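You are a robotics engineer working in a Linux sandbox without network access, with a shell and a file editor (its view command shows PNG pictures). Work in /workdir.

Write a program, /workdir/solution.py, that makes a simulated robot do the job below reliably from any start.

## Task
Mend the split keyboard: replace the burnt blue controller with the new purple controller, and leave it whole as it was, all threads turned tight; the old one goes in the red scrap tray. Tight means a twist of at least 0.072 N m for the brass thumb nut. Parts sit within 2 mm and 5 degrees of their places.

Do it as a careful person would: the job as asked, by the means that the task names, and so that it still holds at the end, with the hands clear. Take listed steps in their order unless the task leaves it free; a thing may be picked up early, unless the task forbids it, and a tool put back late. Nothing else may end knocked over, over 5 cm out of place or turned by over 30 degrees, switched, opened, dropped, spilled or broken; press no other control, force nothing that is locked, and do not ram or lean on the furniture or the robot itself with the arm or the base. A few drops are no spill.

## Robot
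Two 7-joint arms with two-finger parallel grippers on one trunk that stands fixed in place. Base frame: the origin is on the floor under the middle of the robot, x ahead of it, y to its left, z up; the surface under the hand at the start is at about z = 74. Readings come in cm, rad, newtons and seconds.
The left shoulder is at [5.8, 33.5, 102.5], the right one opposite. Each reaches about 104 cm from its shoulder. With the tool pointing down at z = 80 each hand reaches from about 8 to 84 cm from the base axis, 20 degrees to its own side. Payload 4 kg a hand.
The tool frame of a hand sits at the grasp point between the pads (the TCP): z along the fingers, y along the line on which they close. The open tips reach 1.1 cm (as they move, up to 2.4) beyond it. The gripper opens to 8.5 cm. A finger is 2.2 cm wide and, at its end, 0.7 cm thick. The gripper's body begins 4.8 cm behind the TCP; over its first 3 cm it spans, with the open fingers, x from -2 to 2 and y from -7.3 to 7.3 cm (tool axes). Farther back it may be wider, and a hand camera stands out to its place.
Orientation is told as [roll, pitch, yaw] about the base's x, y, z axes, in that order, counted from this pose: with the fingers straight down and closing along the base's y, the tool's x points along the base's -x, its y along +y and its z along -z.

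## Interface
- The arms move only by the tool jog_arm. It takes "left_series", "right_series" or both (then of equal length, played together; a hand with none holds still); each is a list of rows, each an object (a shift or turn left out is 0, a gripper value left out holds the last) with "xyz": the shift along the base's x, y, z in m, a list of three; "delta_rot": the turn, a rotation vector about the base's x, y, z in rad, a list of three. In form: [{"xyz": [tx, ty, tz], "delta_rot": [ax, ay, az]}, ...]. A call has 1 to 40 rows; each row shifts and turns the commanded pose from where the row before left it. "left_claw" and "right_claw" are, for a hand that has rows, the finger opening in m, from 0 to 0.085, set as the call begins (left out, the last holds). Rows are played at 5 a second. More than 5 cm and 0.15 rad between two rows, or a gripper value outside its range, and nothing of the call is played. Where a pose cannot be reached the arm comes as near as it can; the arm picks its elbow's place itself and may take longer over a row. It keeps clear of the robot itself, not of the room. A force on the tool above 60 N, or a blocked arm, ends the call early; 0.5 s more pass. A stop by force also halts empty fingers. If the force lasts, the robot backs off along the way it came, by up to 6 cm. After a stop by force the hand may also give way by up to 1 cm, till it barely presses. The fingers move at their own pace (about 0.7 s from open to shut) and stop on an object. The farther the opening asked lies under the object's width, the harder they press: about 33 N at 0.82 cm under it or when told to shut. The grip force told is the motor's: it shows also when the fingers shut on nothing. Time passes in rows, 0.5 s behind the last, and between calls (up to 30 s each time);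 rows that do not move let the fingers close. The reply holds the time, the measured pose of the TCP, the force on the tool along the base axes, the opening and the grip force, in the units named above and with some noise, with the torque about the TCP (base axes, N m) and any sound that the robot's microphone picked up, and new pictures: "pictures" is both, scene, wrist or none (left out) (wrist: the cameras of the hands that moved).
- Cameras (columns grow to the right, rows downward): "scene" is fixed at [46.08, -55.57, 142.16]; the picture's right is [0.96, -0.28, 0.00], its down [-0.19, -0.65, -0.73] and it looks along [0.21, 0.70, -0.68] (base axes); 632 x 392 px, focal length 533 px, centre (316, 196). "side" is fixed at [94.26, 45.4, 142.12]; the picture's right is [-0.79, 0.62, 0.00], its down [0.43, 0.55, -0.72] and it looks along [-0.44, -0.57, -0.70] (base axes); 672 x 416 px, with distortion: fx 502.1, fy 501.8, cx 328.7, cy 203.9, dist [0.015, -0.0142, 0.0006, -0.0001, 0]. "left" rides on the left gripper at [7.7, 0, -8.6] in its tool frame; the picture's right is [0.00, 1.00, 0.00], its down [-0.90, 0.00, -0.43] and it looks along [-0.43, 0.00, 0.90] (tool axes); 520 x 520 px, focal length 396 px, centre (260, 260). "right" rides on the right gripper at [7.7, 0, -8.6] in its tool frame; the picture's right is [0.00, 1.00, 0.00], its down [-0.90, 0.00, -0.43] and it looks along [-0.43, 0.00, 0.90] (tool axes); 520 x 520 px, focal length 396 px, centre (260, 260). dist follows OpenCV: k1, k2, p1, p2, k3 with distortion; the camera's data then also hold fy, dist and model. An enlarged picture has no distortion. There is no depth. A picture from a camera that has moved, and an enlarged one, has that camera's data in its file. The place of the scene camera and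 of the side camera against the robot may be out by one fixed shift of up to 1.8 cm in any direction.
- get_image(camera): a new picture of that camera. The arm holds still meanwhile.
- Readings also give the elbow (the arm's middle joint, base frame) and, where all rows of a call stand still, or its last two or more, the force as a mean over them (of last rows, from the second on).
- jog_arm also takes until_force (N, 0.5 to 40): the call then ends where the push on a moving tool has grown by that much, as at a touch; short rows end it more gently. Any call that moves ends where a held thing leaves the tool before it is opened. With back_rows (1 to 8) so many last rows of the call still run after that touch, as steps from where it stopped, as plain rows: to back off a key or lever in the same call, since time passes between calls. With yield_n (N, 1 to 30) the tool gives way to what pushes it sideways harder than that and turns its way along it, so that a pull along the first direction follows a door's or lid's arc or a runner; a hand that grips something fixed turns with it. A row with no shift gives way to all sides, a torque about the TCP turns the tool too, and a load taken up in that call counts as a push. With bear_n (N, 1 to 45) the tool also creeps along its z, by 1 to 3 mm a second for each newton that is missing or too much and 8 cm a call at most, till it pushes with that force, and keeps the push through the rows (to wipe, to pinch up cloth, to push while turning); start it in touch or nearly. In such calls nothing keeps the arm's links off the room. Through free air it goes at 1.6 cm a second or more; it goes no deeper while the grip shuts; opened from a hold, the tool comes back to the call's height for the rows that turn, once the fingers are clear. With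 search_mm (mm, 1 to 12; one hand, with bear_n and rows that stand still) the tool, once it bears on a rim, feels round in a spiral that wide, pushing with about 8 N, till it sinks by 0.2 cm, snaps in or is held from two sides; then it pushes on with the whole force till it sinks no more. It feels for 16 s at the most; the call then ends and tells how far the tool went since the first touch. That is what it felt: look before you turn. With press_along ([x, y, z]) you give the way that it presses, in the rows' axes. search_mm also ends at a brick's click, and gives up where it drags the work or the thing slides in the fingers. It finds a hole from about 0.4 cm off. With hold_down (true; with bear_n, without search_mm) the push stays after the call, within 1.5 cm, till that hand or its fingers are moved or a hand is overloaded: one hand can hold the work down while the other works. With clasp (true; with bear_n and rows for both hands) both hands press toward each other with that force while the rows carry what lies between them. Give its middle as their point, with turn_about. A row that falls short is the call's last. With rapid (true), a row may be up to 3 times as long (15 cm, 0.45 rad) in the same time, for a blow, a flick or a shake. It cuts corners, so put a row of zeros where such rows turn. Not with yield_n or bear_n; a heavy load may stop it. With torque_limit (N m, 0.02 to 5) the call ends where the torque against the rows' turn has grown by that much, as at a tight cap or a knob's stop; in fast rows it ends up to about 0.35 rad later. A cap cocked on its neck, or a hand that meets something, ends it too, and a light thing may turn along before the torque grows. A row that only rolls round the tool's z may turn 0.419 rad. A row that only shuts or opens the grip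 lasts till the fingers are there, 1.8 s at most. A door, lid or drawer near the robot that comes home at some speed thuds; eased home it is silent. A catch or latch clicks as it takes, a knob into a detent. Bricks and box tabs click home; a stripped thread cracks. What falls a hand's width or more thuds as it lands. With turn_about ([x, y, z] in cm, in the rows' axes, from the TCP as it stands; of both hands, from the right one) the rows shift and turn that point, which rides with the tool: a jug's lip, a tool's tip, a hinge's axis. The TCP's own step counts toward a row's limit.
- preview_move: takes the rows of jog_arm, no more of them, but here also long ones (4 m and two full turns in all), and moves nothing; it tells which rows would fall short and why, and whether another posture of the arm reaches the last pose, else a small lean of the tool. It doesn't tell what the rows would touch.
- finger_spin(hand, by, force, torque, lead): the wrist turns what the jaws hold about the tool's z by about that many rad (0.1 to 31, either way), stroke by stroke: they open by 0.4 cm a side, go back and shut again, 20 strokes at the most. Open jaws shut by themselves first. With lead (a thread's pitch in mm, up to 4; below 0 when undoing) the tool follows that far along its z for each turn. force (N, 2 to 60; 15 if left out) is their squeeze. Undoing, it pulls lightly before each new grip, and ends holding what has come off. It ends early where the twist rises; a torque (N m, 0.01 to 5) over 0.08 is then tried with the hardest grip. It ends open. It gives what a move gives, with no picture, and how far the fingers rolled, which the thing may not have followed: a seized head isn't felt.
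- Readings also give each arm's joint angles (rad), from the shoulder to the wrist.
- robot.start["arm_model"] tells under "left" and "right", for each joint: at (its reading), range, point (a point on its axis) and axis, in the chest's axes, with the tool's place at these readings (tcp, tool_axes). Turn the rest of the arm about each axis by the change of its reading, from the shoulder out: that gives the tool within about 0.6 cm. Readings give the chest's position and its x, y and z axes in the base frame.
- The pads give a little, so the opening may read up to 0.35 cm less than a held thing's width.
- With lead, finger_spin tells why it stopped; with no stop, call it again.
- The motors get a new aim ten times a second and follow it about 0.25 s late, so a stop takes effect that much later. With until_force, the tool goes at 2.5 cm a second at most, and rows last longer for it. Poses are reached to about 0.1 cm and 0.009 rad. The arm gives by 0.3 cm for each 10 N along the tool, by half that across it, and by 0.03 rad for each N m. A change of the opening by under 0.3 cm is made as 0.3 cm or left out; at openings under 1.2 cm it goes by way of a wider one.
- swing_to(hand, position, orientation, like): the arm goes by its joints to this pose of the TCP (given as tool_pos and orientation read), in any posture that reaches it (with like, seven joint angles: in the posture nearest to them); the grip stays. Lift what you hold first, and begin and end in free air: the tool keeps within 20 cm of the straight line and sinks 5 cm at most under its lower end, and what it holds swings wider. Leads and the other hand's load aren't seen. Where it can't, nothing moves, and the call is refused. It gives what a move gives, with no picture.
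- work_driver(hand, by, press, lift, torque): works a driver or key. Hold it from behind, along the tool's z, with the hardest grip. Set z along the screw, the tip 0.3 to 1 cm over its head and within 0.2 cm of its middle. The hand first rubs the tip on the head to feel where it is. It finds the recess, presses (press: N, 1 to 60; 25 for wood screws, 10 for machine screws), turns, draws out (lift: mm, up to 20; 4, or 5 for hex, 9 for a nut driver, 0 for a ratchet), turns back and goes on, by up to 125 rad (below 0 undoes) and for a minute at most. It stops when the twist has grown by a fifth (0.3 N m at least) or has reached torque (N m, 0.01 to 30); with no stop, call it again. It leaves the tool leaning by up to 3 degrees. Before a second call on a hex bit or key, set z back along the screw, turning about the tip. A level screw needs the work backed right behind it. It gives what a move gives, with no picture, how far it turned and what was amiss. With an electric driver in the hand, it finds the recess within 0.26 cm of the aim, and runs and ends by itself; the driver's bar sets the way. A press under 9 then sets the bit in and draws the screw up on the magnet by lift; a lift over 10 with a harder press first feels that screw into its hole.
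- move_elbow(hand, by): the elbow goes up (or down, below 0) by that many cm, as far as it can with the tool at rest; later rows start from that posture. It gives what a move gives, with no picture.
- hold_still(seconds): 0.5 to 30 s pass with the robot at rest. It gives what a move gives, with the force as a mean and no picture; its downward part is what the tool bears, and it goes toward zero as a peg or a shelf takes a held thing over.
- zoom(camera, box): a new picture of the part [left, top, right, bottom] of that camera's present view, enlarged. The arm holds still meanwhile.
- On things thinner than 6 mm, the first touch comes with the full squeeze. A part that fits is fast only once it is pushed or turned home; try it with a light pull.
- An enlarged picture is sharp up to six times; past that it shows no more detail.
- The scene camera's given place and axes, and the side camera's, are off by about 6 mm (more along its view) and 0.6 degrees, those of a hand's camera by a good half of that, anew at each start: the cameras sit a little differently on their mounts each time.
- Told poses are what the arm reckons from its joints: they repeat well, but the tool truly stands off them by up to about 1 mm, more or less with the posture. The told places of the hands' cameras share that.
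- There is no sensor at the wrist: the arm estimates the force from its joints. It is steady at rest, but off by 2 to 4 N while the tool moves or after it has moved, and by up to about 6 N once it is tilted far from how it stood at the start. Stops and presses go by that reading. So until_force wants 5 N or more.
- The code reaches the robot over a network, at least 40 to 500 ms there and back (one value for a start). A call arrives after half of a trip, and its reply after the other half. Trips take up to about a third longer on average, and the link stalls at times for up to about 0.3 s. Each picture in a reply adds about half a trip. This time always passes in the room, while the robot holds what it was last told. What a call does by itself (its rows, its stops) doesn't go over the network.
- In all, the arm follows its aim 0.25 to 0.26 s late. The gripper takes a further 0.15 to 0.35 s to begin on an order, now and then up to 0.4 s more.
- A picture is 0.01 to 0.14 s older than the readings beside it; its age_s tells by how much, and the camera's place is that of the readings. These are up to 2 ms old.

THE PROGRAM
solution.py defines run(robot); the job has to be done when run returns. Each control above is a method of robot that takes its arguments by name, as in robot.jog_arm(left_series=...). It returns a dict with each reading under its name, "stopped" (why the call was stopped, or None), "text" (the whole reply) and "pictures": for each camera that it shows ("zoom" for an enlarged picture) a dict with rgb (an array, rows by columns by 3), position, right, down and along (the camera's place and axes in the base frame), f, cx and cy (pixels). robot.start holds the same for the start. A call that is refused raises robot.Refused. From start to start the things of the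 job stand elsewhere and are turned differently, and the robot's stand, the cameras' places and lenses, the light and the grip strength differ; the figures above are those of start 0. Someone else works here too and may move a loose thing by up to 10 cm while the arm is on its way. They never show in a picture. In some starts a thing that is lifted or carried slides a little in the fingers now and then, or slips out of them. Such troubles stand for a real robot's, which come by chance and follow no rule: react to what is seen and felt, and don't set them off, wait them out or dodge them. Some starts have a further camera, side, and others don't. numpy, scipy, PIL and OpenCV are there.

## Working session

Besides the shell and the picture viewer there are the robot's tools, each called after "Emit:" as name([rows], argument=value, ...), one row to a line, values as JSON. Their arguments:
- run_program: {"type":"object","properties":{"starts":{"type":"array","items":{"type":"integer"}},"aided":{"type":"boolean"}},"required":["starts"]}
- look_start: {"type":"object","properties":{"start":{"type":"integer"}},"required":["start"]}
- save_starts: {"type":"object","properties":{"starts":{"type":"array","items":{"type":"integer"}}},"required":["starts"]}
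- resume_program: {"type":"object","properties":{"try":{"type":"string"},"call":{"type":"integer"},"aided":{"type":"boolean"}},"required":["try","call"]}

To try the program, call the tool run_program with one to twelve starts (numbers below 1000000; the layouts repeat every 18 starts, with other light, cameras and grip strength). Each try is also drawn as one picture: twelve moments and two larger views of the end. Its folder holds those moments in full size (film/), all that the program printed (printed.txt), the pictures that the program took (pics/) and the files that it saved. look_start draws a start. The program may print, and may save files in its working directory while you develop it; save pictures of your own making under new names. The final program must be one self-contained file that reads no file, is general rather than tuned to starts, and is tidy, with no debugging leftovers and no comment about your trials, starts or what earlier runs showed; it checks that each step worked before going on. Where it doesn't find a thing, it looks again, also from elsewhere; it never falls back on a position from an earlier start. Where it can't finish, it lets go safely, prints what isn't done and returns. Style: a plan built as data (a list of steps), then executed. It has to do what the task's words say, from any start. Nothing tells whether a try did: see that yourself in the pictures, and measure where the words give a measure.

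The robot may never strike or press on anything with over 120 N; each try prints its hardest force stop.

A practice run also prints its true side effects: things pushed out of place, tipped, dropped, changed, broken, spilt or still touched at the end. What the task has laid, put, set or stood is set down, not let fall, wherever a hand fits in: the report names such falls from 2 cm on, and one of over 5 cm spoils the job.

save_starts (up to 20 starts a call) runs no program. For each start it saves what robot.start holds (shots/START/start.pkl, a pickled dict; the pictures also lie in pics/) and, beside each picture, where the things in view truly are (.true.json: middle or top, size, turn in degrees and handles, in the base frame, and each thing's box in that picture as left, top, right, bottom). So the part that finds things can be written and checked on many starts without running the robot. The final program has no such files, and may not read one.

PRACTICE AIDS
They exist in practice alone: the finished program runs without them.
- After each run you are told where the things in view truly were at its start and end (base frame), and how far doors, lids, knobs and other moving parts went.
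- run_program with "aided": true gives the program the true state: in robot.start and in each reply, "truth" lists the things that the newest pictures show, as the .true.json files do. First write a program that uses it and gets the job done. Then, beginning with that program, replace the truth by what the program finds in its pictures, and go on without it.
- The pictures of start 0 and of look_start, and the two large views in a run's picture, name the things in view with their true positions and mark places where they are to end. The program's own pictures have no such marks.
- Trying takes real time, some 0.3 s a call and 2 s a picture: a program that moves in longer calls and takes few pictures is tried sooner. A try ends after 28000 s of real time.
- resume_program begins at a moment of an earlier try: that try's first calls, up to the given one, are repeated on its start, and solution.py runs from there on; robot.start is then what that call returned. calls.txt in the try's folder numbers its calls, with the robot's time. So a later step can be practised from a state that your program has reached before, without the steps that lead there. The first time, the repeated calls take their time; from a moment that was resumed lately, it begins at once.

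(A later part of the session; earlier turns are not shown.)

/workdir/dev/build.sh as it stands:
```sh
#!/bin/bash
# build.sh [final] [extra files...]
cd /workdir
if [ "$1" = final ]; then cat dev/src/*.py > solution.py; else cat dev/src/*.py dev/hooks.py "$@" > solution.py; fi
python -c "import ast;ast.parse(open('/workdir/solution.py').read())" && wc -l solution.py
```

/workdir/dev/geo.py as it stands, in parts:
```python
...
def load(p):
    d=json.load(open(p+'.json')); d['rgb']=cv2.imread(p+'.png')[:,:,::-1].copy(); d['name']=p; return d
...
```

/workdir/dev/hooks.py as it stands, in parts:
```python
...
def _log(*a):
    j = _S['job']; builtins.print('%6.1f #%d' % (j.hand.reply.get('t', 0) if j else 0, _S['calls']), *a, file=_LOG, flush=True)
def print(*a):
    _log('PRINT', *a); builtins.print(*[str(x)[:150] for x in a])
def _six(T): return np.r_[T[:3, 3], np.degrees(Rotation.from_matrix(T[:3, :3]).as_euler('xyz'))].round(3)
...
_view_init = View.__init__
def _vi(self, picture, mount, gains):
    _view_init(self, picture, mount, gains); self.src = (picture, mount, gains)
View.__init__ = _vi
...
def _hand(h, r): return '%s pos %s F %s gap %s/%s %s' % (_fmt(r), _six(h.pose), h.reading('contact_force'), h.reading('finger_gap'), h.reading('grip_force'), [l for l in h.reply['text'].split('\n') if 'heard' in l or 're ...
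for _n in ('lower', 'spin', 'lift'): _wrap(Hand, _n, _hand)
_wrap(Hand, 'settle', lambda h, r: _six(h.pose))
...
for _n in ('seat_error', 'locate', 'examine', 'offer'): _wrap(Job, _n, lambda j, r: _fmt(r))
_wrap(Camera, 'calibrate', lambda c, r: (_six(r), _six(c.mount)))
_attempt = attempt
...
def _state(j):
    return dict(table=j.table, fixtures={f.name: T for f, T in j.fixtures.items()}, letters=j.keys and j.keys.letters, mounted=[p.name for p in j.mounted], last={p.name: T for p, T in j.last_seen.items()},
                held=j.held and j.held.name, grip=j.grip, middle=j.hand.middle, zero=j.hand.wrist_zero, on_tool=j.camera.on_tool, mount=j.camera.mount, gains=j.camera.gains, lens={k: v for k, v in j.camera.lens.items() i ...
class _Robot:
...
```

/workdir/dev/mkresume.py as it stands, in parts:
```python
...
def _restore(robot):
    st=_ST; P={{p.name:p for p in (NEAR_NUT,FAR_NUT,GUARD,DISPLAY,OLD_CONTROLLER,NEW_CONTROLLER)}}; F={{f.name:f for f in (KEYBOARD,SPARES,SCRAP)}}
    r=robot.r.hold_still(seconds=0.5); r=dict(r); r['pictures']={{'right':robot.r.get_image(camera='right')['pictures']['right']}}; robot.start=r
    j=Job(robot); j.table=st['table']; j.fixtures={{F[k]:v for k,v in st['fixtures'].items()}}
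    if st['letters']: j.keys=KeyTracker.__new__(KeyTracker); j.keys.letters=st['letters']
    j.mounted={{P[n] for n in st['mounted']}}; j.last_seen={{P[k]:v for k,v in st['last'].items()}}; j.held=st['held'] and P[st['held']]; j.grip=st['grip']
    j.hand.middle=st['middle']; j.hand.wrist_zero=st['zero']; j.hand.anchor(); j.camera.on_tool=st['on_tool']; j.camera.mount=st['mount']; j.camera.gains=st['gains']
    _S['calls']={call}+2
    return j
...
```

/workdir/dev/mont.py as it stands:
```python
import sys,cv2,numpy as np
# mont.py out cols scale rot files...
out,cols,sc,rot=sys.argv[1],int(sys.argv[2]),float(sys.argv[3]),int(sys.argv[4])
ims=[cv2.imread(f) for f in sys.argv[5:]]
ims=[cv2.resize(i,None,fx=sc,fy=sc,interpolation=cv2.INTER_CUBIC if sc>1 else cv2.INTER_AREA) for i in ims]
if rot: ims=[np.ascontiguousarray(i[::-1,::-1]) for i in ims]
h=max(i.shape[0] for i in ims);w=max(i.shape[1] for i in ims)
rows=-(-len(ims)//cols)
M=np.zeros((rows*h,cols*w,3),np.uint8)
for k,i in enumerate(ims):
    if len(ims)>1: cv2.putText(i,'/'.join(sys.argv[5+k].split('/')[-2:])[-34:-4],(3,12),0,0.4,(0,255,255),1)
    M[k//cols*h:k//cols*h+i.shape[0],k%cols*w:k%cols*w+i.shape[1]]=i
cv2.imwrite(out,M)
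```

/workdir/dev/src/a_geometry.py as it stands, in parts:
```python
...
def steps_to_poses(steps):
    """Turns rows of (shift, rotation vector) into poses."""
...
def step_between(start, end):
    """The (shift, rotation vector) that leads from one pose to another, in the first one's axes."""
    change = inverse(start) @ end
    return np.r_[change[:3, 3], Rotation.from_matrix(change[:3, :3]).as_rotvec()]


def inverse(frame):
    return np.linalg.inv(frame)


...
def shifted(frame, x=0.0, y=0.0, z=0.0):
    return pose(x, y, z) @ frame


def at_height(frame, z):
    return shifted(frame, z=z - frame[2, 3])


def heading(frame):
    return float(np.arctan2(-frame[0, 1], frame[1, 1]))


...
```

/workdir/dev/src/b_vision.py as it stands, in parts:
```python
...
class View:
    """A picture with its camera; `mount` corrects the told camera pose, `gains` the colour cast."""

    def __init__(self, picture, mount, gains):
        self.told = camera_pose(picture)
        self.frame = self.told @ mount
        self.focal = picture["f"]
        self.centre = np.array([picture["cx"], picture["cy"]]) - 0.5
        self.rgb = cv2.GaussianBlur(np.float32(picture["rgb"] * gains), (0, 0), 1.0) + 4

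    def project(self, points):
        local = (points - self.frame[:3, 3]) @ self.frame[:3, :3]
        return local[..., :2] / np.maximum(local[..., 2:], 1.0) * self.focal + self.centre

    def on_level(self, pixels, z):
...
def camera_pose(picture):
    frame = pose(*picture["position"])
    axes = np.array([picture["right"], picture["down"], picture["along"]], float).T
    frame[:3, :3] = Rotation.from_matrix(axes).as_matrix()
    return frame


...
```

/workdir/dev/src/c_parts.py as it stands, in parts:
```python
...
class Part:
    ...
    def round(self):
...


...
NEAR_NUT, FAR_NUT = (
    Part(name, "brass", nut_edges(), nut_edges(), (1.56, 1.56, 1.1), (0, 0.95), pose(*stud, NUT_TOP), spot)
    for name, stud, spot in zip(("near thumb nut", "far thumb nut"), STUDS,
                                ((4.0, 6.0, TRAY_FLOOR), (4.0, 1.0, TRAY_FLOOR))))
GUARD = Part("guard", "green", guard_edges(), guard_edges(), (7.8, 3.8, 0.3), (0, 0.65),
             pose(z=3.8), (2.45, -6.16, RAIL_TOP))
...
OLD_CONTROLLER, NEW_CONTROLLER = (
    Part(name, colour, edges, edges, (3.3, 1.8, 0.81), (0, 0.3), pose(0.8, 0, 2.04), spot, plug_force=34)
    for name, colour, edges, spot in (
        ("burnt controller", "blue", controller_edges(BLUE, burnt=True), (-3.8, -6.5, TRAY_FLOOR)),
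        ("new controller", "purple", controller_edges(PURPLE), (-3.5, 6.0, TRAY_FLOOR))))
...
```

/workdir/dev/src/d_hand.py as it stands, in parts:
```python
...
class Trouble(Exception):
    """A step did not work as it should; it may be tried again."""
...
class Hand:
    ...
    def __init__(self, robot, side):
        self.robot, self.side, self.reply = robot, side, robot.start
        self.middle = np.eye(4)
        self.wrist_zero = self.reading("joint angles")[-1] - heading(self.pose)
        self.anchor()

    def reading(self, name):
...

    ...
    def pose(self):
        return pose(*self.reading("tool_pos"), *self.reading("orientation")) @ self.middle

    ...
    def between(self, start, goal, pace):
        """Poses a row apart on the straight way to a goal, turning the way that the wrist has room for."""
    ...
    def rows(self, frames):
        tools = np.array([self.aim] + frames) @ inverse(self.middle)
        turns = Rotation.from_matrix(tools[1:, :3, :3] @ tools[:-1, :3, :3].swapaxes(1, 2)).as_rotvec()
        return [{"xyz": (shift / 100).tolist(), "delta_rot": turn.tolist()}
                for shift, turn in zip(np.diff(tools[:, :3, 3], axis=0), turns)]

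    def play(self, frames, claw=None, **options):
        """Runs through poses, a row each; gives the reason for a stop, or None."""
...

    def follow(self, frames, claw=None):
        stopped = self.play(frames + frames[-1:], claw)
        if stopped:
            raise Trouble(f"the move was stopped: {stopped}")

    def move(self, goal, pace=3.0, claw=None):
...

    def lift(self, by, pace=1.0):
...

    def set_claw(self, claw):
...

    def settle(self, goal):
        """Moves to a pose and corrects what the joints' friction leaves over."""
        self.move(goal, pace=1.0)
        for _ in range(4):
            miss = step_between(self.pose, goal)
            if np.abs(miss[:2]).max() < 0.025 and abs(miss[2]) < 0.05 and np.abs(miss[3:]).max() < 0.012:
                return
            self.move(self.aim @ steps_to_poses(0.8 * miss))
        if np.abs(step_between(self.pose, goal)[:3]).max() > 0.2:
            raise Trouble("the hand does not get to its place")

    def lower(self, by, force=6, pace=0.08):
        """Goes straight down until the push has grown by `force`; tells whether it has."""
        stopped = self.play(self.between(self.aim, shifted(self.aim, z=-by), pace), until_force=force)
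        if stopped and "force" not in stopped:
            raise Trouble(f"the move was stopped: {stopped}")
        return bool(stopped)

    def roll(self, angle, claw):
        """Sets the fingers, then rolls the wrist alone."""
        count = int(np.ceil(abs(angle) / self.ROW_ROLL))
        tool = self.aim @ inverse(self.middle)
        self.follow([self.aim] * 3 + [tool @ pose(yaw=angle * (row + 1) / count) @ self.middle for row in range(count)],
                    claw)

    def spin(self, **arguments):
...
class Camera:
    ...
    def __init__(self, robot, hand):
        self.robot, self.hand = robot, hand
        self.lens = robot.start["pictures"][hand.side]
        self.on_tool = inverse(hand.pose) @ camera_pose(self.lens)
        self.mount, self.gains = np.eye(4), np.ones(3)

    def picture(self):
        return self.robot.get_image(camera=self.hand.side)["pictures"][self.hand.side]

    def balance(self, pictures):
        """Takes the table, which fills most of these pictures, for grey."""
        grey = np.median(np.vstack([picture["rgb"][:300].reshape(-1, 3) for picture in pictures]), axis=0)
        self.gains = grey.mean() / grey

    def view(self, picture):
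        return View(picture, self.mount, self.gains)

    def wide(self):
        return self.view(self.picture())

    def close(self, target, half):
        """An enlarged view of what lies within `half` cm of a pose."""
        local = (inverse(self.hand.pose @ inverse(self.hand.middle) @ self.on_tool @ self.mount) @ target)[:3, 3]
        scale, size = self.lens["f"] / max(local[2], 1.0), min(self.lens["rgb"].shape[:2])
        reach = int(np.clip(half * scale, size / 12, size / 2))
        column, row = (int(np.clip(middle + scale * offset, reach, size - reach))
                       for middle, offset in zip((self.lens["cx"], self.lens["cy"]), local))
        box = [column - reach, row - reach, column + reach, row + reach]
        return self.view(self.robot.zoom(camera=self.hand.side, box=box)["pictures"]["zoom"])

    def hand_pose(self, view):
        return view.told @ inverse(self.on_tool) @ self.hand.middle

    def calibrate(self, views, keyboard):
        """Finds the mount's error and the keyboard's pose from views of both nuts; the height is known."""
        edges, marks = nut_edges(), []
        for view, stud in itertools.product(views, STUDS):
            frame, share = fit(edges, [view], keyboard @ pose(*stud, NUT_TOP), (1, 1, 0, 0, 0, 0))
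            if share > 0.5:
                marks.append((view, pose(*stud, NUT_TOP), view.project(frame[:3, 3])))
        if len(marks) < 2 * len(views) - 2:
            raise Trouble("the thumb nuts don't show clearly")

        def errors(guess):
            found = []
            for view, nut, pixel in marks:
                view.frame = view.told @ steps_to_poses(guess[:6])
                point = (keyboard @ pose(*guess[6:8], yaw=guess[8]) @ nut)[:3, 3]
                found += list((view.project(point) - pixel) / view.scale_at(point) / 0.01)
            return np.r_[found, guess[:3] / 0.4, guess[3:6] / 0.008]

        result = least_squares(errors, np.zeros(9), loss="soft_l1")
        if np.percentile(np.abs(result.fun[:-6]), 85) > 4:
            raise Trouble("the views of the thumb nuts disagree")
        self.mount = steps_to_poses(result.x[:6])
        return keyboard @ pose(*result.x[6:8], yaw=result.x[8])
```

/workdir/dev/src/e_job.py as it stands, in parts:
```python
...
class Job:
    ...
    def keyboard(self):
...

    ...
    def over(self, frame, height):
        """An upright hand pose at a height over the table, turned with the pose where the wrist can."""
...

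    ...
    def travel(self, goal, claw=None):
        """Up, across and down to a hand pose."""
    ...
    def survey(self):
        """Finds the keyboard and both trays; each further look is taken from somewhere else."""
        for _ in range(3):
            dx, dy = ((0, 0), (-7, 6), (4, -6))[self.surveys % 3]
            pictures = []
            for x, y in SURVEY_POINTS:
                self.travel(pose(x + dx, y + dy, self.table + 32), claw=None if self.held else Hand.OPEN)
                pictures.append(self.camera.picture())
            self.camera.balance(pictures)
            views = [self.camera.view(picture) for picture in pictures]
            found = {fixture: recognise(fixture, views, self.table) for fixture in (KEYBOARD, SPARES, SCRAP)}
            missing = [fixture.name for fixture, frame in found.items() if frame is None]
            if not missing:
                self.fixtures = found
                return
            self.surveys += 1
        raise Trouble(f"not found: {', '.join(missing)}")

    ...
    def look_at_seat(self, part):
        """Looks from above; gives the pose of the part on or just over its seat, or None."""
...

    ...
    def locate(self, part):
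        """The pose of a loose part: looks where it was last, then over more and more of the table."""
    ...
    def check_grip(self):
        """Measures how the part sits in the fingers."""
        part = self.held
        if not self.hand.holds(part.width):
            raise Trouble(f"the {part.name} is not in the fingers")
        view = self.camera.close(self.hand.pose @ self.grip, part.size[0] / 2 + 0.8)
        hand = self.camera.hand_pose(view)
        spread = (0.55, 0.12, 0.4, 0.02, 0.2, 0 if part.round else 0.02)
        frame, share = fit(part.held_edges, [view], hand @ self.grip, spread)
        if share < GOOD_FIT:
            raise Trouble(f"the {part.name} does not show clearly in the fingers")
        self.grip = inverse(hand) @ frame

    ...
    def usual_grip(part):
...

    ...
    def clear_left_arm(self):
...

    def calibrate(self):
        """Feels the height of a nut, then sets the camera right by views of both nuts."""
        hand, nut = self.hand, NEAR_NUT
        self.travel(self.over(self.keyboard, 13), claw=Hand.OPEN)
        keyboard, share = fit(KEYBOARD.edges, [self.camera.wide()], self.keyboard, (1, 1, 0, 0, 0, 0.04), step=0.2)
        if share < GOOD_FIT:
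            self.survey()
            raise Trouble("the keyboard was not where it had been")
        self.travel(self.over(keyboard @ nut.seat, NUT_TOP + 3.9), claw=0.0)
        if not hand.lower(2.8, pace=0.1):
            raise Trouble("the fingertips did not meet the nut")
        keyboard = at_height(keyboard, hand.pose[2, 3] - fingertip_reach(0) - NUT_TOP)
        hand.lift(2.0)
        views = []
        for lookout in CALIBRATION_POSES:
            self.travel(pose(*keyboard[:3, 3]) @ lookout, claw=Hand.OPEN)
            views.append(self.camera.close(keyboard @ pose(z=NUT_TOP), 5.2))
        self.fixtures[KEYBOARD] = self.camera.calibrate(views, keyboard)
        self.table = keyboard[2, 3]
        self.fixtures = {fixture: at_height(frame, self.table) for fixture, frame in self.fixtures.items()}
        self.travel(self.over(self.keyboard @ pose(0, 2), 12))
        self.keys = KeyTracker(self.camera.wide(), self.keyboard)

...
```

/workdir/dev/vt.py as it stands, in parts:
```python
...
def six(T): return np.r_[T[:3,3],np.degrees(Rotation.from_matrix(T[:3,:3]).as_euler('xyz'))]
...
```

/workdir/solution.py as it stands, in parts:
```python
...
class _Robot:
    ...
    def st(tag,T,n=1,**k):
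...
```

```bash
cd /workdir; cp -r dev/src /tmp/src_v1; python - <<'E'
def sub(p,pairs):
    s=open(p).read()
    for a,b in pairs:
        assert s.count(a)==1,(p,a,s.count(a))
        s=s.replace(a,b)
    open(p,'w').write(s)
sub('dev/src/b_vision.py',[('''    """A picture with its camera; `mount` corrects the told camera pose, `gains` the colour cast."""

    def __init__(self, picture, mount, gains):
        self.told = camera_pose(picture)
        self.frame = self.told @ mount
''','''    """A picture taken at a hand pose by the camera on its `mount`; `gains` undo the colour cast."""

    def __init__(self, picture, hand, mount, gains):
        self.hand, self.frame = hand, hand @ mount
''')])
sub('dev/src/d_hand.py',[
('''        self.middle = np.eye(4)
''',''),
(''', *self.reading("orientation")) @ self.middle''',''', *self.reading("orientation"))'''),
('''np.array([self.aim] + frames) @ inverse(self.middle)''','''np.array([self.aim] + frames)'''),
('''    def follow(self, frames, claw=None):
        stopped = self.play(frames + frames[-1:], claw)
''','''    def follow(self, frames, claw=None):
        stopped = self.play(frames + frames[-1:], claw)
'''),
('''    def settle(self, goal):
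        """Moves to a pose and corrects what the joints' friction leaves over."""
        self.move(goal, pace=1.0)
        for _ in range(4):
            miss = step_between(self.pose, goal)
            if np.abs(miss[:2]).max() < 0.025 and abs(miss[2]) < 0.05 and np.abs(miss[3:]).max() < 0.012:
                return
            self.move(self.aim @ steps_to_poses(0.8 * miss))
        if np.abs(step_between(self.pose, goal)[:3]).max() > 0.2:
            raise Trouble("the hand does not get to its place")

    def lower(self, by, force=6, pace=0.08):
        """Goes straight down until the push has grown by `force`; tells whether it has."""
        stopped = self.play(self.between(self.aim, shifted(self.aim, z=-by), pace), until_force=force)
''','''    def settle(self, goal):
        """Comes down to a pose in short steps, and learns from them how far the arm stands off its aim."""
        for count, height in enumerate((0.6, 0.4, 0.2, 0.0), 1):
            self.move(shifted(goal, z=height), pace=1.0)
            self.aim = self.aim @ steps_to_poses(step_between(self.aim, self.pose) / count)
        if np.abs(step_between(self.pose, goal)[:3]).max() > 0.2:
            raise Trouble("the hand does not get to its place")

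    def push(self, goal, force=6, pace=0.08):
        """Goes toward a pose until the push has grown by `force`; tells whether it has."""
        stopped = self.play(self.between(self.aim, goal, pace), until_force=force)
'''),
('''        return bool(stopped)

''','''        return bool(stopped)

    def lower(self, by, force=6, pace=0.08):
        return self.push(shifted(self.aim, z=-by), force, pace)

'''),
('''        tool = self.aim @ inverse(self.middle)
        self.follow([self.aim] * 3 + [tool @ pose(yaw=angle * (row + 1) / count) @ self.middle for row in range(count)],
                    claw)
''','''        self.follow([self.aim] * 4 + [self.aim @ pose(yaw=angle * (row + 1) / count) for row in range(count)], claw)
'''),
('''        self.on_tool = inverse(hand.pose) @ camera_pose(self.lens)
        self.mount, self.gains = np.eye(4), np.ones(3)

    def picture(self):
        return self.robot.get_image(camera=self.hand.side)["pictures"][self.hand.side]

    def balance(self, pictures):
        """Takes the table, which fills most of these pictures, for grey."""
        grey = np.median(np.vstack([picture["rgb"][:300].reshape(-1, 3) for picture in pictures]), axis=0)
        self.gains = grey.mean() / grey

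    def view(self, picture):
        return View(picture, self.mount, self.gains)

    def wide(self):
        return self.view(self.picture())
''','''        self.mount = self.told_mount = inverse(hand.pose) @ camera_pose(self.lens)
        self.gains = np.ones(3)

    def balance(self, views):
        """Takes the table, which fills most of these views, for grey."""
        grey = np.median(np.vstack([view.rgb[:300].reshape(-1, 3) for view in views]), axis=0)
        self.gains = self.gains * grey.mean() / grey
        for view in views:
            view.rgb *= grey.mean() / grey

    def view(self, picture):
        return View(picture, self.hand.pose, self.mount, self.gains)

    def wide(self):
        return self.view(self.robot.get_image(camera=self.hand.side)["pictures"][self.hand.side])
'''),
('''inverse(self.hand.pose @ inverse(self.hand.middle) @ self.on_tool @ self.mount)''','''inverse(self.hand.pose @ self.mount)'''),
('''    def hand_pose(self, view):
        return view.told @ inverse(self.on_tool) @ self.hand.middle

''',''),
('''view.frame = view.told @ steps_to_poses(guess[:6])''','''view.frame = view.hand @ self.told_mount @ steps_to_poses(guess[:6])'''),
('''self.mount = steps_to_poses(result.x[:6])''','''self.mount = self.told_mount @ steps_to_poses(result.x[:6])'''),
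])
sub('dev/src/e_job.py',[
('''            pictures = []
''','''            views = []
'''),
('''                pictures.append(self.camera.picture())
            self.camera.balance(pictures)
            views = [self.camera.view(picture) for picture in pictures]
''','''                views.append(self.camera.wide())
            self.camera.balance(views)
'''),
('''        hand = self.camera.hand_pose(view)
''',''),
('''[view], hand @ self.grip, spread)''','''[view], view.hand @ self.grip, spread)'''),
('''self.grip = inverse(hand) @ frame''','''self.grip = inverse(view.hand) @ frame'''),
])
s=open('dev/hooks.py').read()
s=s.replace('''def _vi(self, picture, mount, gains):
    _view_init(self, picture, mount, gains); self.src = (picture, mount, gains)''','''def _vi(self, picture, hand, mount, gains):
    _view_init(self, picture, hand, mount, gains); self.told = camera_pose(picture)
    _S.setdefault('views', []).append(dict(call=_S['calls'], hand=hand, told=self.told, mount=mount, gains=gains, f=picture['f'], cx=picture['cx'])); pickle.dump(_S['views'], open('views.pkl', 'wb'))''')
s=s.replace("middle=j.hand.middle, ","").replace("on_tool=j.camera.on_tool","on_tool=j.camera.told_mount").replace("_six(c.mount)","_six(inverse(c.told_mount) @ c.mount)").replace("('lower', 'spin', 'lift')","('push', 'spin', 'lift')")
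open('dev/hooks.py','w').write(s)
s=open('dev/mkresume.py').read()
s=s.replace("j.hand.middle=st['middle']; ","").replace("j.camera.on_tool=","j.camera.told_mount=")
open('dev/mkresume.py','w').write(s)
E
cat > /tmp/x.py <<'E'
def go(j):
    h=j.hand
    j.clear_left_arm(); j.survey(); j.calibrate()
    # z consistency by single views
    for part in (NEAR_NUT,FAR_NUT,GUARD):
        T=j.look_at_seat(part); _log(part.name,step_between(j.keyboard@part.seat,T))
    T=j.locate(NEW_CONTROLLER); p=NEW_CONTROLLER
    U=pose(*T[:3,3],yaw=heading(T))
    j.travel(shifted(U,z=4.2),claw=2.95); h.settle(shifted(U,z=3.2)); h.push(shifted(U,z=0.8)); floor=h.pose[2,3]; _log('floor',floor,'gauge',j.table+.4+2.4)
    for depth in (0.7,0.5,0.4,0.3,0.25,0.2,0.15,0.1):
        G=at_height(U,floor+0.81-depth); h.move(shifted(G,z=.6)); h.settle(G); z=h.pose[2,3]
        h.set_claw(0.95); gap=h.reading('finger_gap'); _log('depth',depth,round(floor+.81-z,2),'gap',gap,h.reading('grip_force'))
        if abs(gap-1.8)>.2: break
        j.held,j.grip=p,j.usual_grip(p); j.check_grip(); _log('camera depth',j.grip[2,3]+2.4); j.held=None
        h.set_claw(2.95)
    h.set_claw(2.95); h.lift(3)
def run(robot):
    try: go(Job(_Robot(robot)))
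    except Exception: _log(traceback.format_exc()); builtins.print(traceback.format_exc()[-700:])
E
dev/build.sh /tmp/x.py
```

```text
1193 solution.py
```

Emit:
run_program(starts=[7,4], aided=true)

```text
start 7: the program ran to its end; ended at 145 s after 100 calls; force stops 0; side effects: none; picture: runs/018_start7/film.png
truly, at the start (base frame, cm): green acrylic guard middle [65.2, 4.8, 77.6], turned -90.0 degrees; new purple controller middle [62.7, -10.4, 75.0], turned -117.0 degrees; red display module middle [65.4, 4.8, 76.8], turned -90.0 degrees; brass thumb nut middle [68.4, 3.5, 78.3], turned -90.0 degrees; brass thumb nut middle [62.0, 6.1, 78.3], turned -90.0 degrees; burnt blue controller middle [66.0, 4.8, 75.9], turned -90.0 degrees; scrap top [64.5, 32.7, 74.4], turned -99.0 degrees; beige spares tray middle [63.1, -17.4, 74.6], turned -117.0 degrees; red scrap tray middle [64.5, 32.7, 75.1], turned -99.0 degrees; split keyboard half middle [64.0, 10.0, 76.3], turned -90.0 degrees
truly, at the end (base frame, cm): green acrylic guard middle [65.2, 4.8, 77.6], turned -90.0 degrees; new purple controller middle [62.5, -10.5, 75.0], turned -118.0 degrees; red display module middle [65.4, 4.8, 76.8], turned -90.0 degrees; brass thumb nut middle [68.4, 3.5, 78.3], turned -90.0 degrees; brass thumb nut middle [62.0, 6.1, 78.3], turned -90.0 degrees; burnt blue controller middle [66.0, 4.8, 75.9], turned -90.0 degrees; scrap top [64.5, 32.7, 74.4], turned -99.0 degrees; beige spares tray middle [63.1, -17.4, 74.6], turned -117.0 degrees; split keyboard half middle [64.0, 10.0, 76.3], turned -90.0 degrees; split keyboard leaflet middle [93.5, 4.2, 87.3], turned -103.0 degrees; red scrap tray middle [64.5, 32.7, 75.1], turned -99.0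 degrees

start 4: the program ran to its end; ended at 135 s after 92 calls; force stops 0; side effects: none; picture: runs/018_start4/film.png
truly, at the start (base frame, cm): green acrylic guard middle [60.2, -5.2, 77.6], turned -90.0 degrees; new purple controller middle [57.6, -22.9, 75.0], turned -85.0 degrees; red display module middle [60.4, -5.2, 76.8], turned -90.0 degrees; brass thumb nut middle [63.4, -6.5, 78.3], turned -90.0 degrees; brass thumb nut middle [57.0, -3.9, 78.3], turned -90.0 degrees; burnt blue controller middle [61.0, -5.2, 75.9], turned -90.0 degrees; scrap top [61.2, 22.8, 74.4], turned -102.0 degrees; red scrap tray middle [61.2, 22.8, 75.1], turned -102.0 degrees; beige spares tray middle [61.6, -28.5, 74.6], turned -85.0 degrees; split keyboard half middle [59.0, 0.0, 76.3], turned -90.0 degrees; yellow duster middle [59.3, 50.7, 76.7], its own corners [[61.0, 46.5, 74.5], [70.8, 50.3, 74.5], [63.3, 44.2, 74.5], [48.0, 51.3, 74.1]], 25% lying open; blue cloth basket middle [63.0, 51.0, 75.7], turned -90.0 degrees
truly, at the end (base frame, cm): green acrylic guard middle [60.2, -5.2, 77.6], turned -90.0 degrees; new purple controller middle [57.7, -23.3, 75.0], turned -88.0 degrees; red display module middle [60.4, -5.2, 76.8], turned -90.0 degrees; brass thumb nut middle [63.4, -6.5, 78.3], turned -90.0 degrees; brass thumb nut middle [57.0, -3.9, 78.3], turned -90.0 degrees; burnt blue controller middle [61.0, -5.2, 75.9], turned -90.0 degrees; scrap top [61.2, 22.8, 74.4], turned -102.0 degrees; beige spares tray middle [61.6, -28.5, 74.6], turned -85.0 degrees; split keyboard half middle [59.0, 0.0, 76.3], turned -90.0 degrees; split keyboard leaflet middle [90.1, -0.4, 87.3], turned -90.0 degrees; yellow duster middle [59.3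, 50.7, 76.7], its own corners [[61.0, 46.5, 74.5], [70.8, 50.3, 74.5], [63.3, 44.2, 74.5], [48.0, 51.3, 74.1]], 25% lying open
```

```bash
cd /workdir; for f in runs/018*/log.txt; do grep -v "TRUE\|settle\|recognise" $f | cut -c8-170; done
```

```text
#7    survey -> {'keyboa': [60.457, -5.052, 0.297], 'spares': [62.115, -28.265, 5.018], 'scrap ': [61.182, 22.714, -12.033]}
#11    push 6 0.100 -> True pos [57.29  -4.01  81.28   0.     0.     0.516] F [-1.9, -0.8, 0.8] gap 0.0/19.1 []
#12    lift 2.000 -> None pos [57.3   -4.01  83.26   0.     0.     0.516] F [0.0, -0.5, -1.9] gap 0.0/19.1 []
#22    calibrate -> (array([60.144, -5.159, 73.98 , -0.   ,  0.   , -0.26 ]), array([ 0.088, -0.034, -1.036,  0.276, -0.283,  0.513]))
#26    update keyboard -> {'keyboa': [60.152, -5.216, -0.344], 'spares': [62.115, -28.265, 5.018], 'scrap ': [61.182, 22.714, -12.033]}
#27    fit 18 sight share 0.89 d [-0.055  0.043 -0.017 -0.001  0.002  0.   ]
#27 near thumb nut [-0.055  0.043  0.133 -0.001  0.002  0.   ]
#29    update keyboard -> {'keyboa': [60.156, -5.141, -0.343], 'spares': [62.115, -28.265, 5.018], 'scrap ': [61.182, 22.714, -12.033]}
#30    fit 19 sight share 0.91 d [-0.017  0.012 -0.001 -0.001  0.003 -0.   ]
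#30 far thumb nut [-0.017  0.012  0.149 -0.001  0.003 -0.   ]
#32    update keyboard -> {'keyboa': [60.161, -5.178, -0.289], 'spares': [62.115, -28.265, 5.018], 'scrap ': [61.182, 22.714, -12.033]}
#33    fit 20 sight share 0.66 d [ 0.026  0.032 -0.128 -0.    -0.004  0.001]
#33 guard [ 0.026  0.032  0.022 -0.    -0.004  0.001]
#38    fit 21 examine share 0.69 d [ 0.032  0.002  0.027  0.    -0.     0.003]
#38    fit 22 examine share 0.65 d [-0.031 -0.002  0.03  -0.     0.     0.003]
#38    examine new controller -> [ 57.607 -22.831  75.251   0.221  -0.122   4.616]
#38    locate new controller -> [ 57.607 -22.831  75.251   0.221  -0.122   4.616]
#44    push -> True pos [ 57.66  -22.83   76.75    0.172   0.      4.584] F [-0.5, -1.1, 1.0] gap 3.0/0.3 []
#44 floor 76.75 gauge 76.78
#50 depth 0.7 0.67 gap 1.79 22.8
#51    fit 23 check_grip share 0.84 d [ 0.002  0.006  0.465  0.001  0.006 -0.008]
#51    check_grip -> [ 0.002  0.006 -1.635  0.077  0.321 -0.473]
#51 camera depth 0.7653879684872122
#58 depth 0.5 0.48 gap 1.79 21.9
#59    fit 24 check_grip share 0.85 d [-0.064  0.006  0.3    0.002  0.006 -0.01 ]
#59    check_grip -> [-0.064  0.006 -1.8    0.089  0.362 -0.55 ]
#59 camera depth 0.6001610068608527
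#66 depth 0.4 0.39 gap 1.79 21.7
#67    fit 25 check_grip share 0.84 d [-0.014  0.006  0.227  0.001  0.005 -0.008]
#67    check_grip -> [-0.014  0.006 -1.873  0.034  0.294 -0.484]
#67 camera depth 0.5274051417708789
#74 depth 0.3 0.3 gap 1.79 21.7
#75    fit 26 check_grip share 0.86 d [-0.006  0.003  0.135  0.003  0.    -0.003]
#75    check_grip -> [-0.006  0.003 -1.965  0.156  0.024 -0.183]
#75 camera depth 0.43478004802283854
#82 depth 0.25 0.27 gap 1.79 26.2
#83    fit 27 check_grip share 0.83 d [-0.008  0.006  0.043 -0.002  0.009 -0.007]
#83    check_grip -> [-0.008  0.006 -2.057 -0.102  0.504 -0.401]
#83 camera depth 0.34313268203435987
#90 depth 0.2 0.16 gap 1.01 0.0
#92    lift 3 -> None pos [ 57.59  -22.77   80.36    0.     -0.115   4.698] F [-2.4, -1.3, -2.2] gap 3.0/0.1 []
#7    survey -> {'keyboa': [64.763, 5.217, 0.275], 'spares': [62.924, -17.08, -27.311], 'scrap ': [64.39, 32.91, -8.975]}
#11    push 6 0.100 -> True pos [61.87  6.16 81.25  0.    0.    0.  ] F [0.7, -1.0, 1.5] gap 0.0/21.7 []
#12    lift 2.000 -> None pos [61.88   6.25  83.28   0.    -0.115  0.   ] F [0.8, -0.6, -1.3] gap 0.0/21.9 []
#22    calibrate -> (array([65.195,  4.814, 73.95 , -0.   ,  0.   , -0.401]), array([ 0.003, -0.041, -0.492, -0.567, -0.322,  0.254]))
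#26    update keyboard -> {'keyboa': [65.202, 4.811, -0.393], 'spares': [62.924, -17.08, -27.311], 'scrap ': [64.39, 32.91, -8.975]}
#27    fit 20 sight share 0.87 d [-0.078 -0.013 -0.025 -0.001  0.004 -0.   ]
#27 near thumb nut [-0.078 -0.013  0.125 -0.001  0.004 -0.   ]
#29    update keyboard -> {'keyboa': [65.164, 4.874, -0.355], 'spares': [62.924, -17.08, -27.311], 'scrap ': [64.39, 32.91, -8.975]}
#30    fit 21 sight share 0.92 d [-0.019 -0.017 -0.032  0.001  0.004 -0.   ]
#30 far thumb nut [-0.019 -0.017  0.118  0.001  0.004 -0.   ]
#32    update keyboard -> {'keyboa': [65.172, 4.823, -0.448], 'spares': [62.924, -17.08, -27.311], 'scrap ': [64.39, 32.91, -8.975]}
#33    fit 22 sight share 0.64 d [ 0.024 -0.011 -0.141  0.    -0.007  0.001]
#33 guard [ 0.024 -0.011  0.009  0.    -0.007  0.001]
#38    fit 23 examine share 0.59 d [ 0.002 -0.017  0.068  0.    -0.    -0.001]
#38    fit 24 examine share 0.56 d [ 0.002  0.017  0.072 -0.     0.     0.   ]
#38    examine new controller -> [ 62.778 -10.476  75.079   2.354  -0.221 -27.604]
#38    locate new controller -> [ 62.778 -10.476  75.079   2.354  -0.221 -27.604]
#44    push -> True pos [ 62.77  -10.49   76.7    -0.229   0.    -27.788] F [0.2, -0.8, 0.8] gap 3.0/0.0 []
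#44 floor 76.7 gauge 76.75
#50 depth 0.7 0.7 gap 1.8 20.7
#51    fit 25 check_grip share 0.84 d [-0.11  -0.004  0.519  0.001  0.002  0.004]
#51    check_grip -> [-0.11  -0.004 -1.581  0.074  0.107  0.215]
#51 camera depth 0.8193703897026068
#58 depth 0.5 0.5 gap 1.8 20.3
#59    fit 26 check_grip share 0.83 d [-0.142 -0.003  0.315  0.004 -0.003 -0.009]
#59    check_grip -> [-0.142 -0.003 -1.785  0.212 -0.185 -0.511]
#59 camera depth 0.6154262746370818
#66 depth 0.4 0.38 gap 1.8 19.9
#67    fit 27 check_grip share 0.84 d [-0.204 -0.002  0.22   0.005  0.001 -0.008]
#67    check_grip -> [-0.204 -0.002 -1.88   0.259  0.053 -0.443]
#67 camera depth 0.5197494093914456
#74 depth 0.3 0.33 gap 1.8 24.5
#75    fit 28 check_grip share 0.82 d [-0.156 -0.001  0.181  0.003 -0.    -0.009]
#75    check_grip -> [-0.156 -0.001 -1.919  0.2    0.001 -0.494]
#75 camera depth 0.48071335038003715
#82 depth 0.25 0.24 gap 1.8 20.2
#83    fit 29 check_grip share 0.83 d [-0.187 -0.002  0.073  0.003  0.001 -0.007]
#83    check_grip -> [-0.187 -0.002 -2.027  0.168  0.05  -0.408]
#83 camera depth 0.37349369761823814
#90 depth 0.2 0.24 gap 1.8 20.4
#91    fit 30 check_grip share 0.84 d [-0.177 -0.003  0.051  0.001 -0.003  0.002]
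#91    check_grip -> [-0.177 -0.003 -2.049  0.07  -0.2    0.097]
#91 camera depth 0.3508231805116764
#98 depth 0.15 0.12 gap 1.08 2.4
#100    lift 3 -> None pos [ 62.78  -10.48   80.41    0.115   0.229 -27.617] F [0.7, 0.7, 0.4] gap 2.95/0.0 []
```

```bash
cd /workdir; cat > /tmp/c.py <<'E'
exec(open('/workdir/dev/vt.py').read())
import pickle
for r in ('018_start7','018_start4'):
    V=pickle.load(open(f'runs/{r}/views.pkl','rb'))
    N=pose(-7.7,0,8.6,np.radians(154.53),0,np.pi/2)
    for v in V:
        H=v['told']@inverse(N); d=H@inverse(v['hand'])
        print(v['call'],six(v['hand'])[[0,1,2,5]],(H-v['hand'])[:3,3],np.degrees(Rotation.from_matrix(d[:3,:3]).as_rotvec()))
E
python /tmp/c.py; ls runs/015_start0/pics | tail -150 | grep png | tr '\n' ' '
```

```text
3 [ 47.98 -28.02 106.04   0.  ] [ 0.039  0.144 -0.071] [0.012 0.009 0.041]
5 [ 47.96  -4.   105.97   0.  ] [ 0.028  0.143 -0.082] [0.114 0.015 0.041]
7 [ 45.01  16.99 106.     0.  ] [ 0.045  0.168 -0.095] [0.091 0.08  0.036]
9 [64.76  5.18 86.9   0.  ] [ 0.031  0.16  -0.06 ] [ 0.089 -0.003  0.049]
14 [65.1   2.44 84.4   0.  ] [ 0.038  0.133 -0.063] [0.11  0.06  0.046]
16 [63.08  8.99 90.91  0.  ] [ 0.03   0.154 -0.051] [0.102 0.047 0.068]
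18 [ 65.13    4.97   83.96  -89.897] [ 0.014  0.11  -0.069] [ 0.066  0.045 -0.026]
20 [  65.18     7.51    84.51  -177.388] [-0.057  0.146 -0.047] [0.115 0.1   0.001]
22 [  67.15     1.05    91.05  -177.388] [-0.016  0.145 -0.068] [0.126 0.097 0.019]
24 [65.31   6.98  85.98  -0.401] [ 0.004  0.153 -0.084] [ 0.127 -0.011 -0.016]
26 [62.15   6.28  84.5   -0.401] [ 0.041  0.149 -0.037] [ 0.097  0.013 -0.004]
27 [62.15   6.28  84.5   -0.401] [ 0.04   0.148 -0.048] [ 0.091  0.02  -0.005]
29 [68.45   3.69  84.42  -0.401] [ 0.03   0.142 -0.05 ] [ 0.131  0.001 -0.02 ]
30 [68.45   3.69  84.42  -0.401] [ 0.031  0.143 -0.039] [ 0.14  -0.005 -0.018]
32 [65.3    5.05  84.5   -0.458] [ 0.032  0.142 -0.049] [ 0.155 -0.011  0.012]
33 [65.3    5.05  84.5   -0.458] [ 0.041  0.141 -0.059] [ 0.149 -0.008  0.011]
35 [ 61.48  -12.21   84.99  -26.929] [ 0.025  0.155 -0.073] [0.115 0.01  0.079]
36 [ 61.48  -12.21   84.99  -26.929] [ 0.024  0.155 -0.074] [0.11  0.022 0.084]
38 [62.75  -7.77  84.99   0.115] [ 0.022  0.129 -0.069] [0.073 0.034 0.016]
51 [ 62.79  -10.48   76.83  -27.788] [ 0.02   0.117 -0.069] [ 0.086  0.08  -0.043]
59 [ 62.8   -10.52   77.03  -27.788] [ 0.003  0.17  -0.079] [ 0.087  0.072 -0.023]
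67 [ 62.79  -10.51   77.14  -27.788] [ 0.029  0.128 -0.083] [ 0.094  0.025 -0.044]
75 [ 62.77  -10.48   77.17  -27.788] [ 0.015  0.144 -0.063] [0.096 0.108 0.065]
83 [ 62.79  -10.51   77.27  -27.788] [ 0.023  0.168 -0.042] [0.078 0.105 0.032]
91 [ 62.78  -10.47   77.29  -27.617] [ 0.023  0.16  -0.074] [0.049 0.059 0.073]
3 [ 47.97 -28.01 106.     0.  ] [ 0.126 -0.055 -0.114] [ 0.012 -0.042 -0.052]
5 [ 47.98  -4.04 105.96   0.  ] [ 0.148 -0.034 -0.123] [-0.    -0.055 -0.027]
7 [ 44.96  16.98 105.98   0.  ] [ 0.136 -0.042 -0.136] [ 0.007  0.011 -0.019]
9 [60.44 -5.1  86.97  0.  ] [ 0.158 -0.043 -0.103] [-0.    -0.055 -0.024]
14 [60.49  -7.77  84.48   0.115] [ 0.192 -0.01  -0.119] [-0.026 -0.08  -0.013]
16 [58.47  -1.22  90.94   0.115] [ 0.181 -0.037 -0.14 ] [-0.    -0.075 -0.018]
18 [ 60.51   -5.18   84.07  -90.012] [ 0.086 -0.084 -0.159] [-0.043  0.021 -0.068]
20 [  60.54    -2.67    84.55  -177.674] [ 0.039 -0.018 -0.102] [ 0.033  0.026 -0.063]
22 [  62.57    -9.15    91.06  -177.674] [ 0.028 -0.018 -0.121] [ 0.039  0.034 -0.062]
24 [60.27  -3.16  85.98  -0.229] [ 0.162 -0.047 -0.13 ] [-0.052 -0.031 -0.043]
26 [57.02  -3.88  84.46  -0.344] [ 0.16  -0.033 -0.122] [ 0.033 -0.022  0.065]
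27 [57.02  -3.88  84.46  -0.344] [ 0.159 -0.034 -0.133] [ 0.031 -0.015  0.058]
29 [63.41  -6.61  84.48  -0.344] [ 0.143 -0.044 -0.129] [ 0.045 -0.043  0.043]
30 [63.41  -6.61  84.48  -0.344] [ 0.134 -0.033 -0.118] [ 0.05  -0.048  0.044]
32 [60.26  -5.23  84.53  -0.401] [ 0.15  -0.024 -0.131] [-0.024  0.048 -0.027]
33 [60.26  -5.23  84.53  -0.401] [ 0.149 -0.035 -0.142] [-0.029  0.054 -0.029]
35 [ 58.41  -25.11   84.94    4.927] [ 0.147 -0.025 -0.136] [-0.033  0.008 -0.077]
36 [ 58.41  -25.11   84.94    4.927] [ 0.146 -0.027 -0.127] [-0.039  0.011 -0.082]
38 [ 57.65  -20.38   85.     -0.115] [ 0.182 -0.026 -0.09 ] [ 0.04  -0.035  0.005]
51 [ 57.56  -22.84   76.89    4.698] [ 0.153 -0.021 -0.092] [ 0.023 -0.054 -0.043]
59 [ 57.65  -22.83   77.08    4.183] [ 0.156 -0.01  -0.145] [ 0.003 -0.04  -0.014]
67 [ 57.59  -22.84   77.16    4.698] [ 0.191 -0.034 -0.124] [-0.024 -0.044 -0.007]
75 [ 57.59  -22.83   77.26    4.698] [ 0.154 -0.042 -0.14 ] [ 0.013  0.003 -0.035]
83 [ 57.64  -22.84   77.33    4.183] [ 0.144 -0.036 -0.116] [ 0.025 -0.027 -0.009]
266_zoom.png 268_right.png 269_zoom.png 284_zoom.png 287_right.png 288_zoom.png 294_right.png 296_right.png 297_zoom.png 299_zoom.png 312_zoom.png 314_right.png 315_zoom.png 323_right.png 324_zoom.png 329_right.png 330_zoom.png 338_right.png 339_zoom.png 348_right.png 349_zoom.png 355_right.png 356_zoom.png 362_zoom.png 364_right.png 365_zoom.png 372_right.png 373_zoom.png 382_right.png 383_zoom.png 391_right.png 392_zoom.png 398_right.png 399_zoom.png 407_right.png 408_zoom.png 418_zoom.png 420_right.png 421_zoom.png 427_right.png 428_zoom.png 434_right.png 435_zoom.png 443_right.png 444_zoom.png 452_right.png 453_zoom.png 462_right.png 463_zoom.png 472_zoom.png 474_right.png 475_zoom.png 479_right.png 480_zoom.png 484_right.png 485_zoom.png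 493_right.png 494_zoom.png 500_right.png 501_zoom.png 509_right.png 510_zoom.png 517_zoom.png 519_right.png 520_zoom.png 528_right.png 529_zoom.png 537_right.png 538_zoom.png 547_right.png 548_zoom.png 556_right.png 557_zoom.png 565_right.png 566_zoom.png 
```

```bash
cd /workdir; python dev/mont.py /tmp/a.png 2 1.3 0 runs/015_start0/pics/287_right.png runs/015_start0/pics/314_right.png; ls runs/01[012]_start0/*.png | tr '\n' ' ' | head -c 1500
```

```text
runs/010_start0/b0.png runs/010_start0/b0_w.png runs/010_start0/b0a.png runs/010_start0/b0a_w.png runs/010_start0/c0.png runs/010_start0/c0_w.png runs/010_start0/c1.png runs/010_start0/c1_w.png runs/010_start0/c3.png runs/010_start0/c3_w.png runs/010_start0/c4.png runs/010_start0/c4_w.png runs/010_start0/c5.png runs/010_start0/c5_w.png runs/010_start0/c6.png runs/010_start0/c6_w.png runs/010_start0/c7.png runs/010_start0/c7_w.png runs/010_start0/c8.png runs/010_start0/c8_w.png runs/010_start0/c9.png runs/010_start0/c9_w.png runs/010_start0/dd0.png runs/010_start0/dd0_w.png runs/010_start0/dd1.png runs/010_start0/dd1_w.png runs/010_start0/dd2.png runs/010_start0/dd2_w.png runs/010_start0/dd3.png runs/010_start0/dd3_w.png runs/010_start0/dd4.png runs/010_start0/dd4_w.png runs/010_start0/e0.png runs/010_start0/e0_w.png runs/010_start0/e1.png runs/010_start0/e1_w.png runs/010_start0/film.png runs/010_start0/sc.png runs/010_start0/sc_w.png runs/011_start0/e2.png runs/011_start0/e2_w.png runs/011_start0/e3.png runs/011_start0/e3_w.png runs/011_start0/e4.png runs/011_start0/e4_w.png runs/011_start0/e5.png runs/011_start0/e5_w.png runs/011_start0/film.png runs/011_start0/h0.png runs/011_start0/h0_w.png runs/011_start0/h1.png runs/011_start0/h1_w.png runs/011_start0/h2.png runs/011_start0/h2_w.png runs/011_start0/h3.png runs/011_start0/h3_w.png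 runs/011_start0/m0a.png runs/011_start0/m0a_w.png runs/011_start0/m0b.png runs/011_start0/m0b_w.png runs/011_start0/m0c.png runs/011_start0/m0
```

View /tmp/a.png

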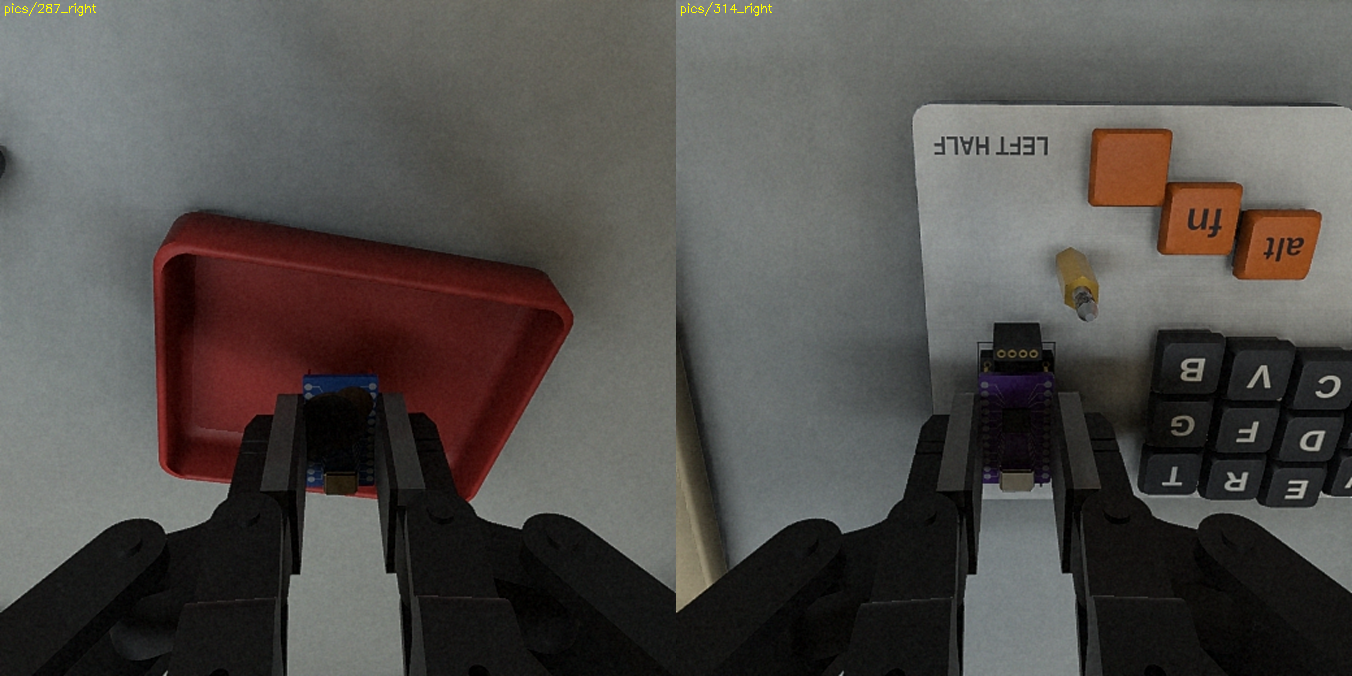

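```bash
cd /workdir; python - <<'E'
import json,glob
# map zoom pictures by camera position
for f in sorted(glob.glob('runs/015_start7/pics/*zoom.json')):
    d=json.load(open(f)); print(f[-13:-5],d['position'],round(d['f']))
E
```

```text
017_zoom [57.4, 2.58, 92.95] 805
020_zoom [55.39, 9.09, 99.48] 1145
022_zoom [65.08, 12.78, 92.48] 787
025_zoom [72.81, 7.99, 93.07] 812
027_zoom [74.8, 1.48, 99.55] 1145
033_zoom [54.38, 6.49, 92.95] 2397
048_zoom [54.31, 6.26, 88.84] 2148
054_zoom [54.34, 6.38, 93.0] 2397
119_zoom [54.69, 3.57, 90.84] 2148
122_zoom [62.26, -10.16, 87.86] 2104
129_zoom [62.39, -10.27, 90.41] 2397
132_zoom [60.72, 3.58, 92.98] 2397
190_zoom [60.53, 3.66, 91.14] 2148
194_zoom [60.04, -14.68, 88.09] 2148
200_zoom [60.15, -14.7, 90.47] 2397
203_zoom [57.45, 5.08, 93.01] 929
218_zoom [57.36, 5.1, 89.39] 721
221_zoom [55.6, -20.35, 88.14] 716
227_zoom [55.51, -20.2, 90.51] 929
230_zoom [57.6, 5.12, 92.92] 1636
243_zoom [56.78, 5.14, 88.84] 1322
246_zoom [51.7, -12.33, 87.99] 1305
252_zoom [52.66, -13.01, 90.48] 1586
256_zoom [58.2, 5.07, 93.0] 1874
271_zoom [58.12, 5.05, 88.09] 1432
274_zoom [55.46, 22.77, 82.64] 1412
284_zoom [54.79, -9.12, 93.48] 1538
286_zoom [55.12, -7.79, 93.43] 1538
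300_zoom [54.54, -9.02, 93.27] 1538
302_zoom [54.97, -7.66, 93.21] 1538
314_zoom [54.65, -8.92, 93.44] 1538
316_zoom [55.02, -7.63, 93.45] 1538
332_zoom [54.6, -8.98, 93.24] 1538
334_zoom [54.91, -7.65, 93.25] 1538
350_zoom [54.5, -8.95, 93.28] 1538
353_zoom [54.84, -7.37, 93.29] 1538
```

```bash
cd /workdir; python - <<'E'
import cv2,numpy as np
ims=[cv2.imread(f'runs/015_start7/pics/{n}_zoom.png') for n in (119,190,194)]+[cv2.imread('runs/015_start7/pics/132_zoom.png')]
ims=[np.clip((i/255)**.7*255,0,255).astype(np.uint8) for i in ims]
cv2.imwrite('/tmp/a.png',np.hstack([cv2.resize(i,(400,400)) for i in ims]))
E
```

```text
(no output)
```

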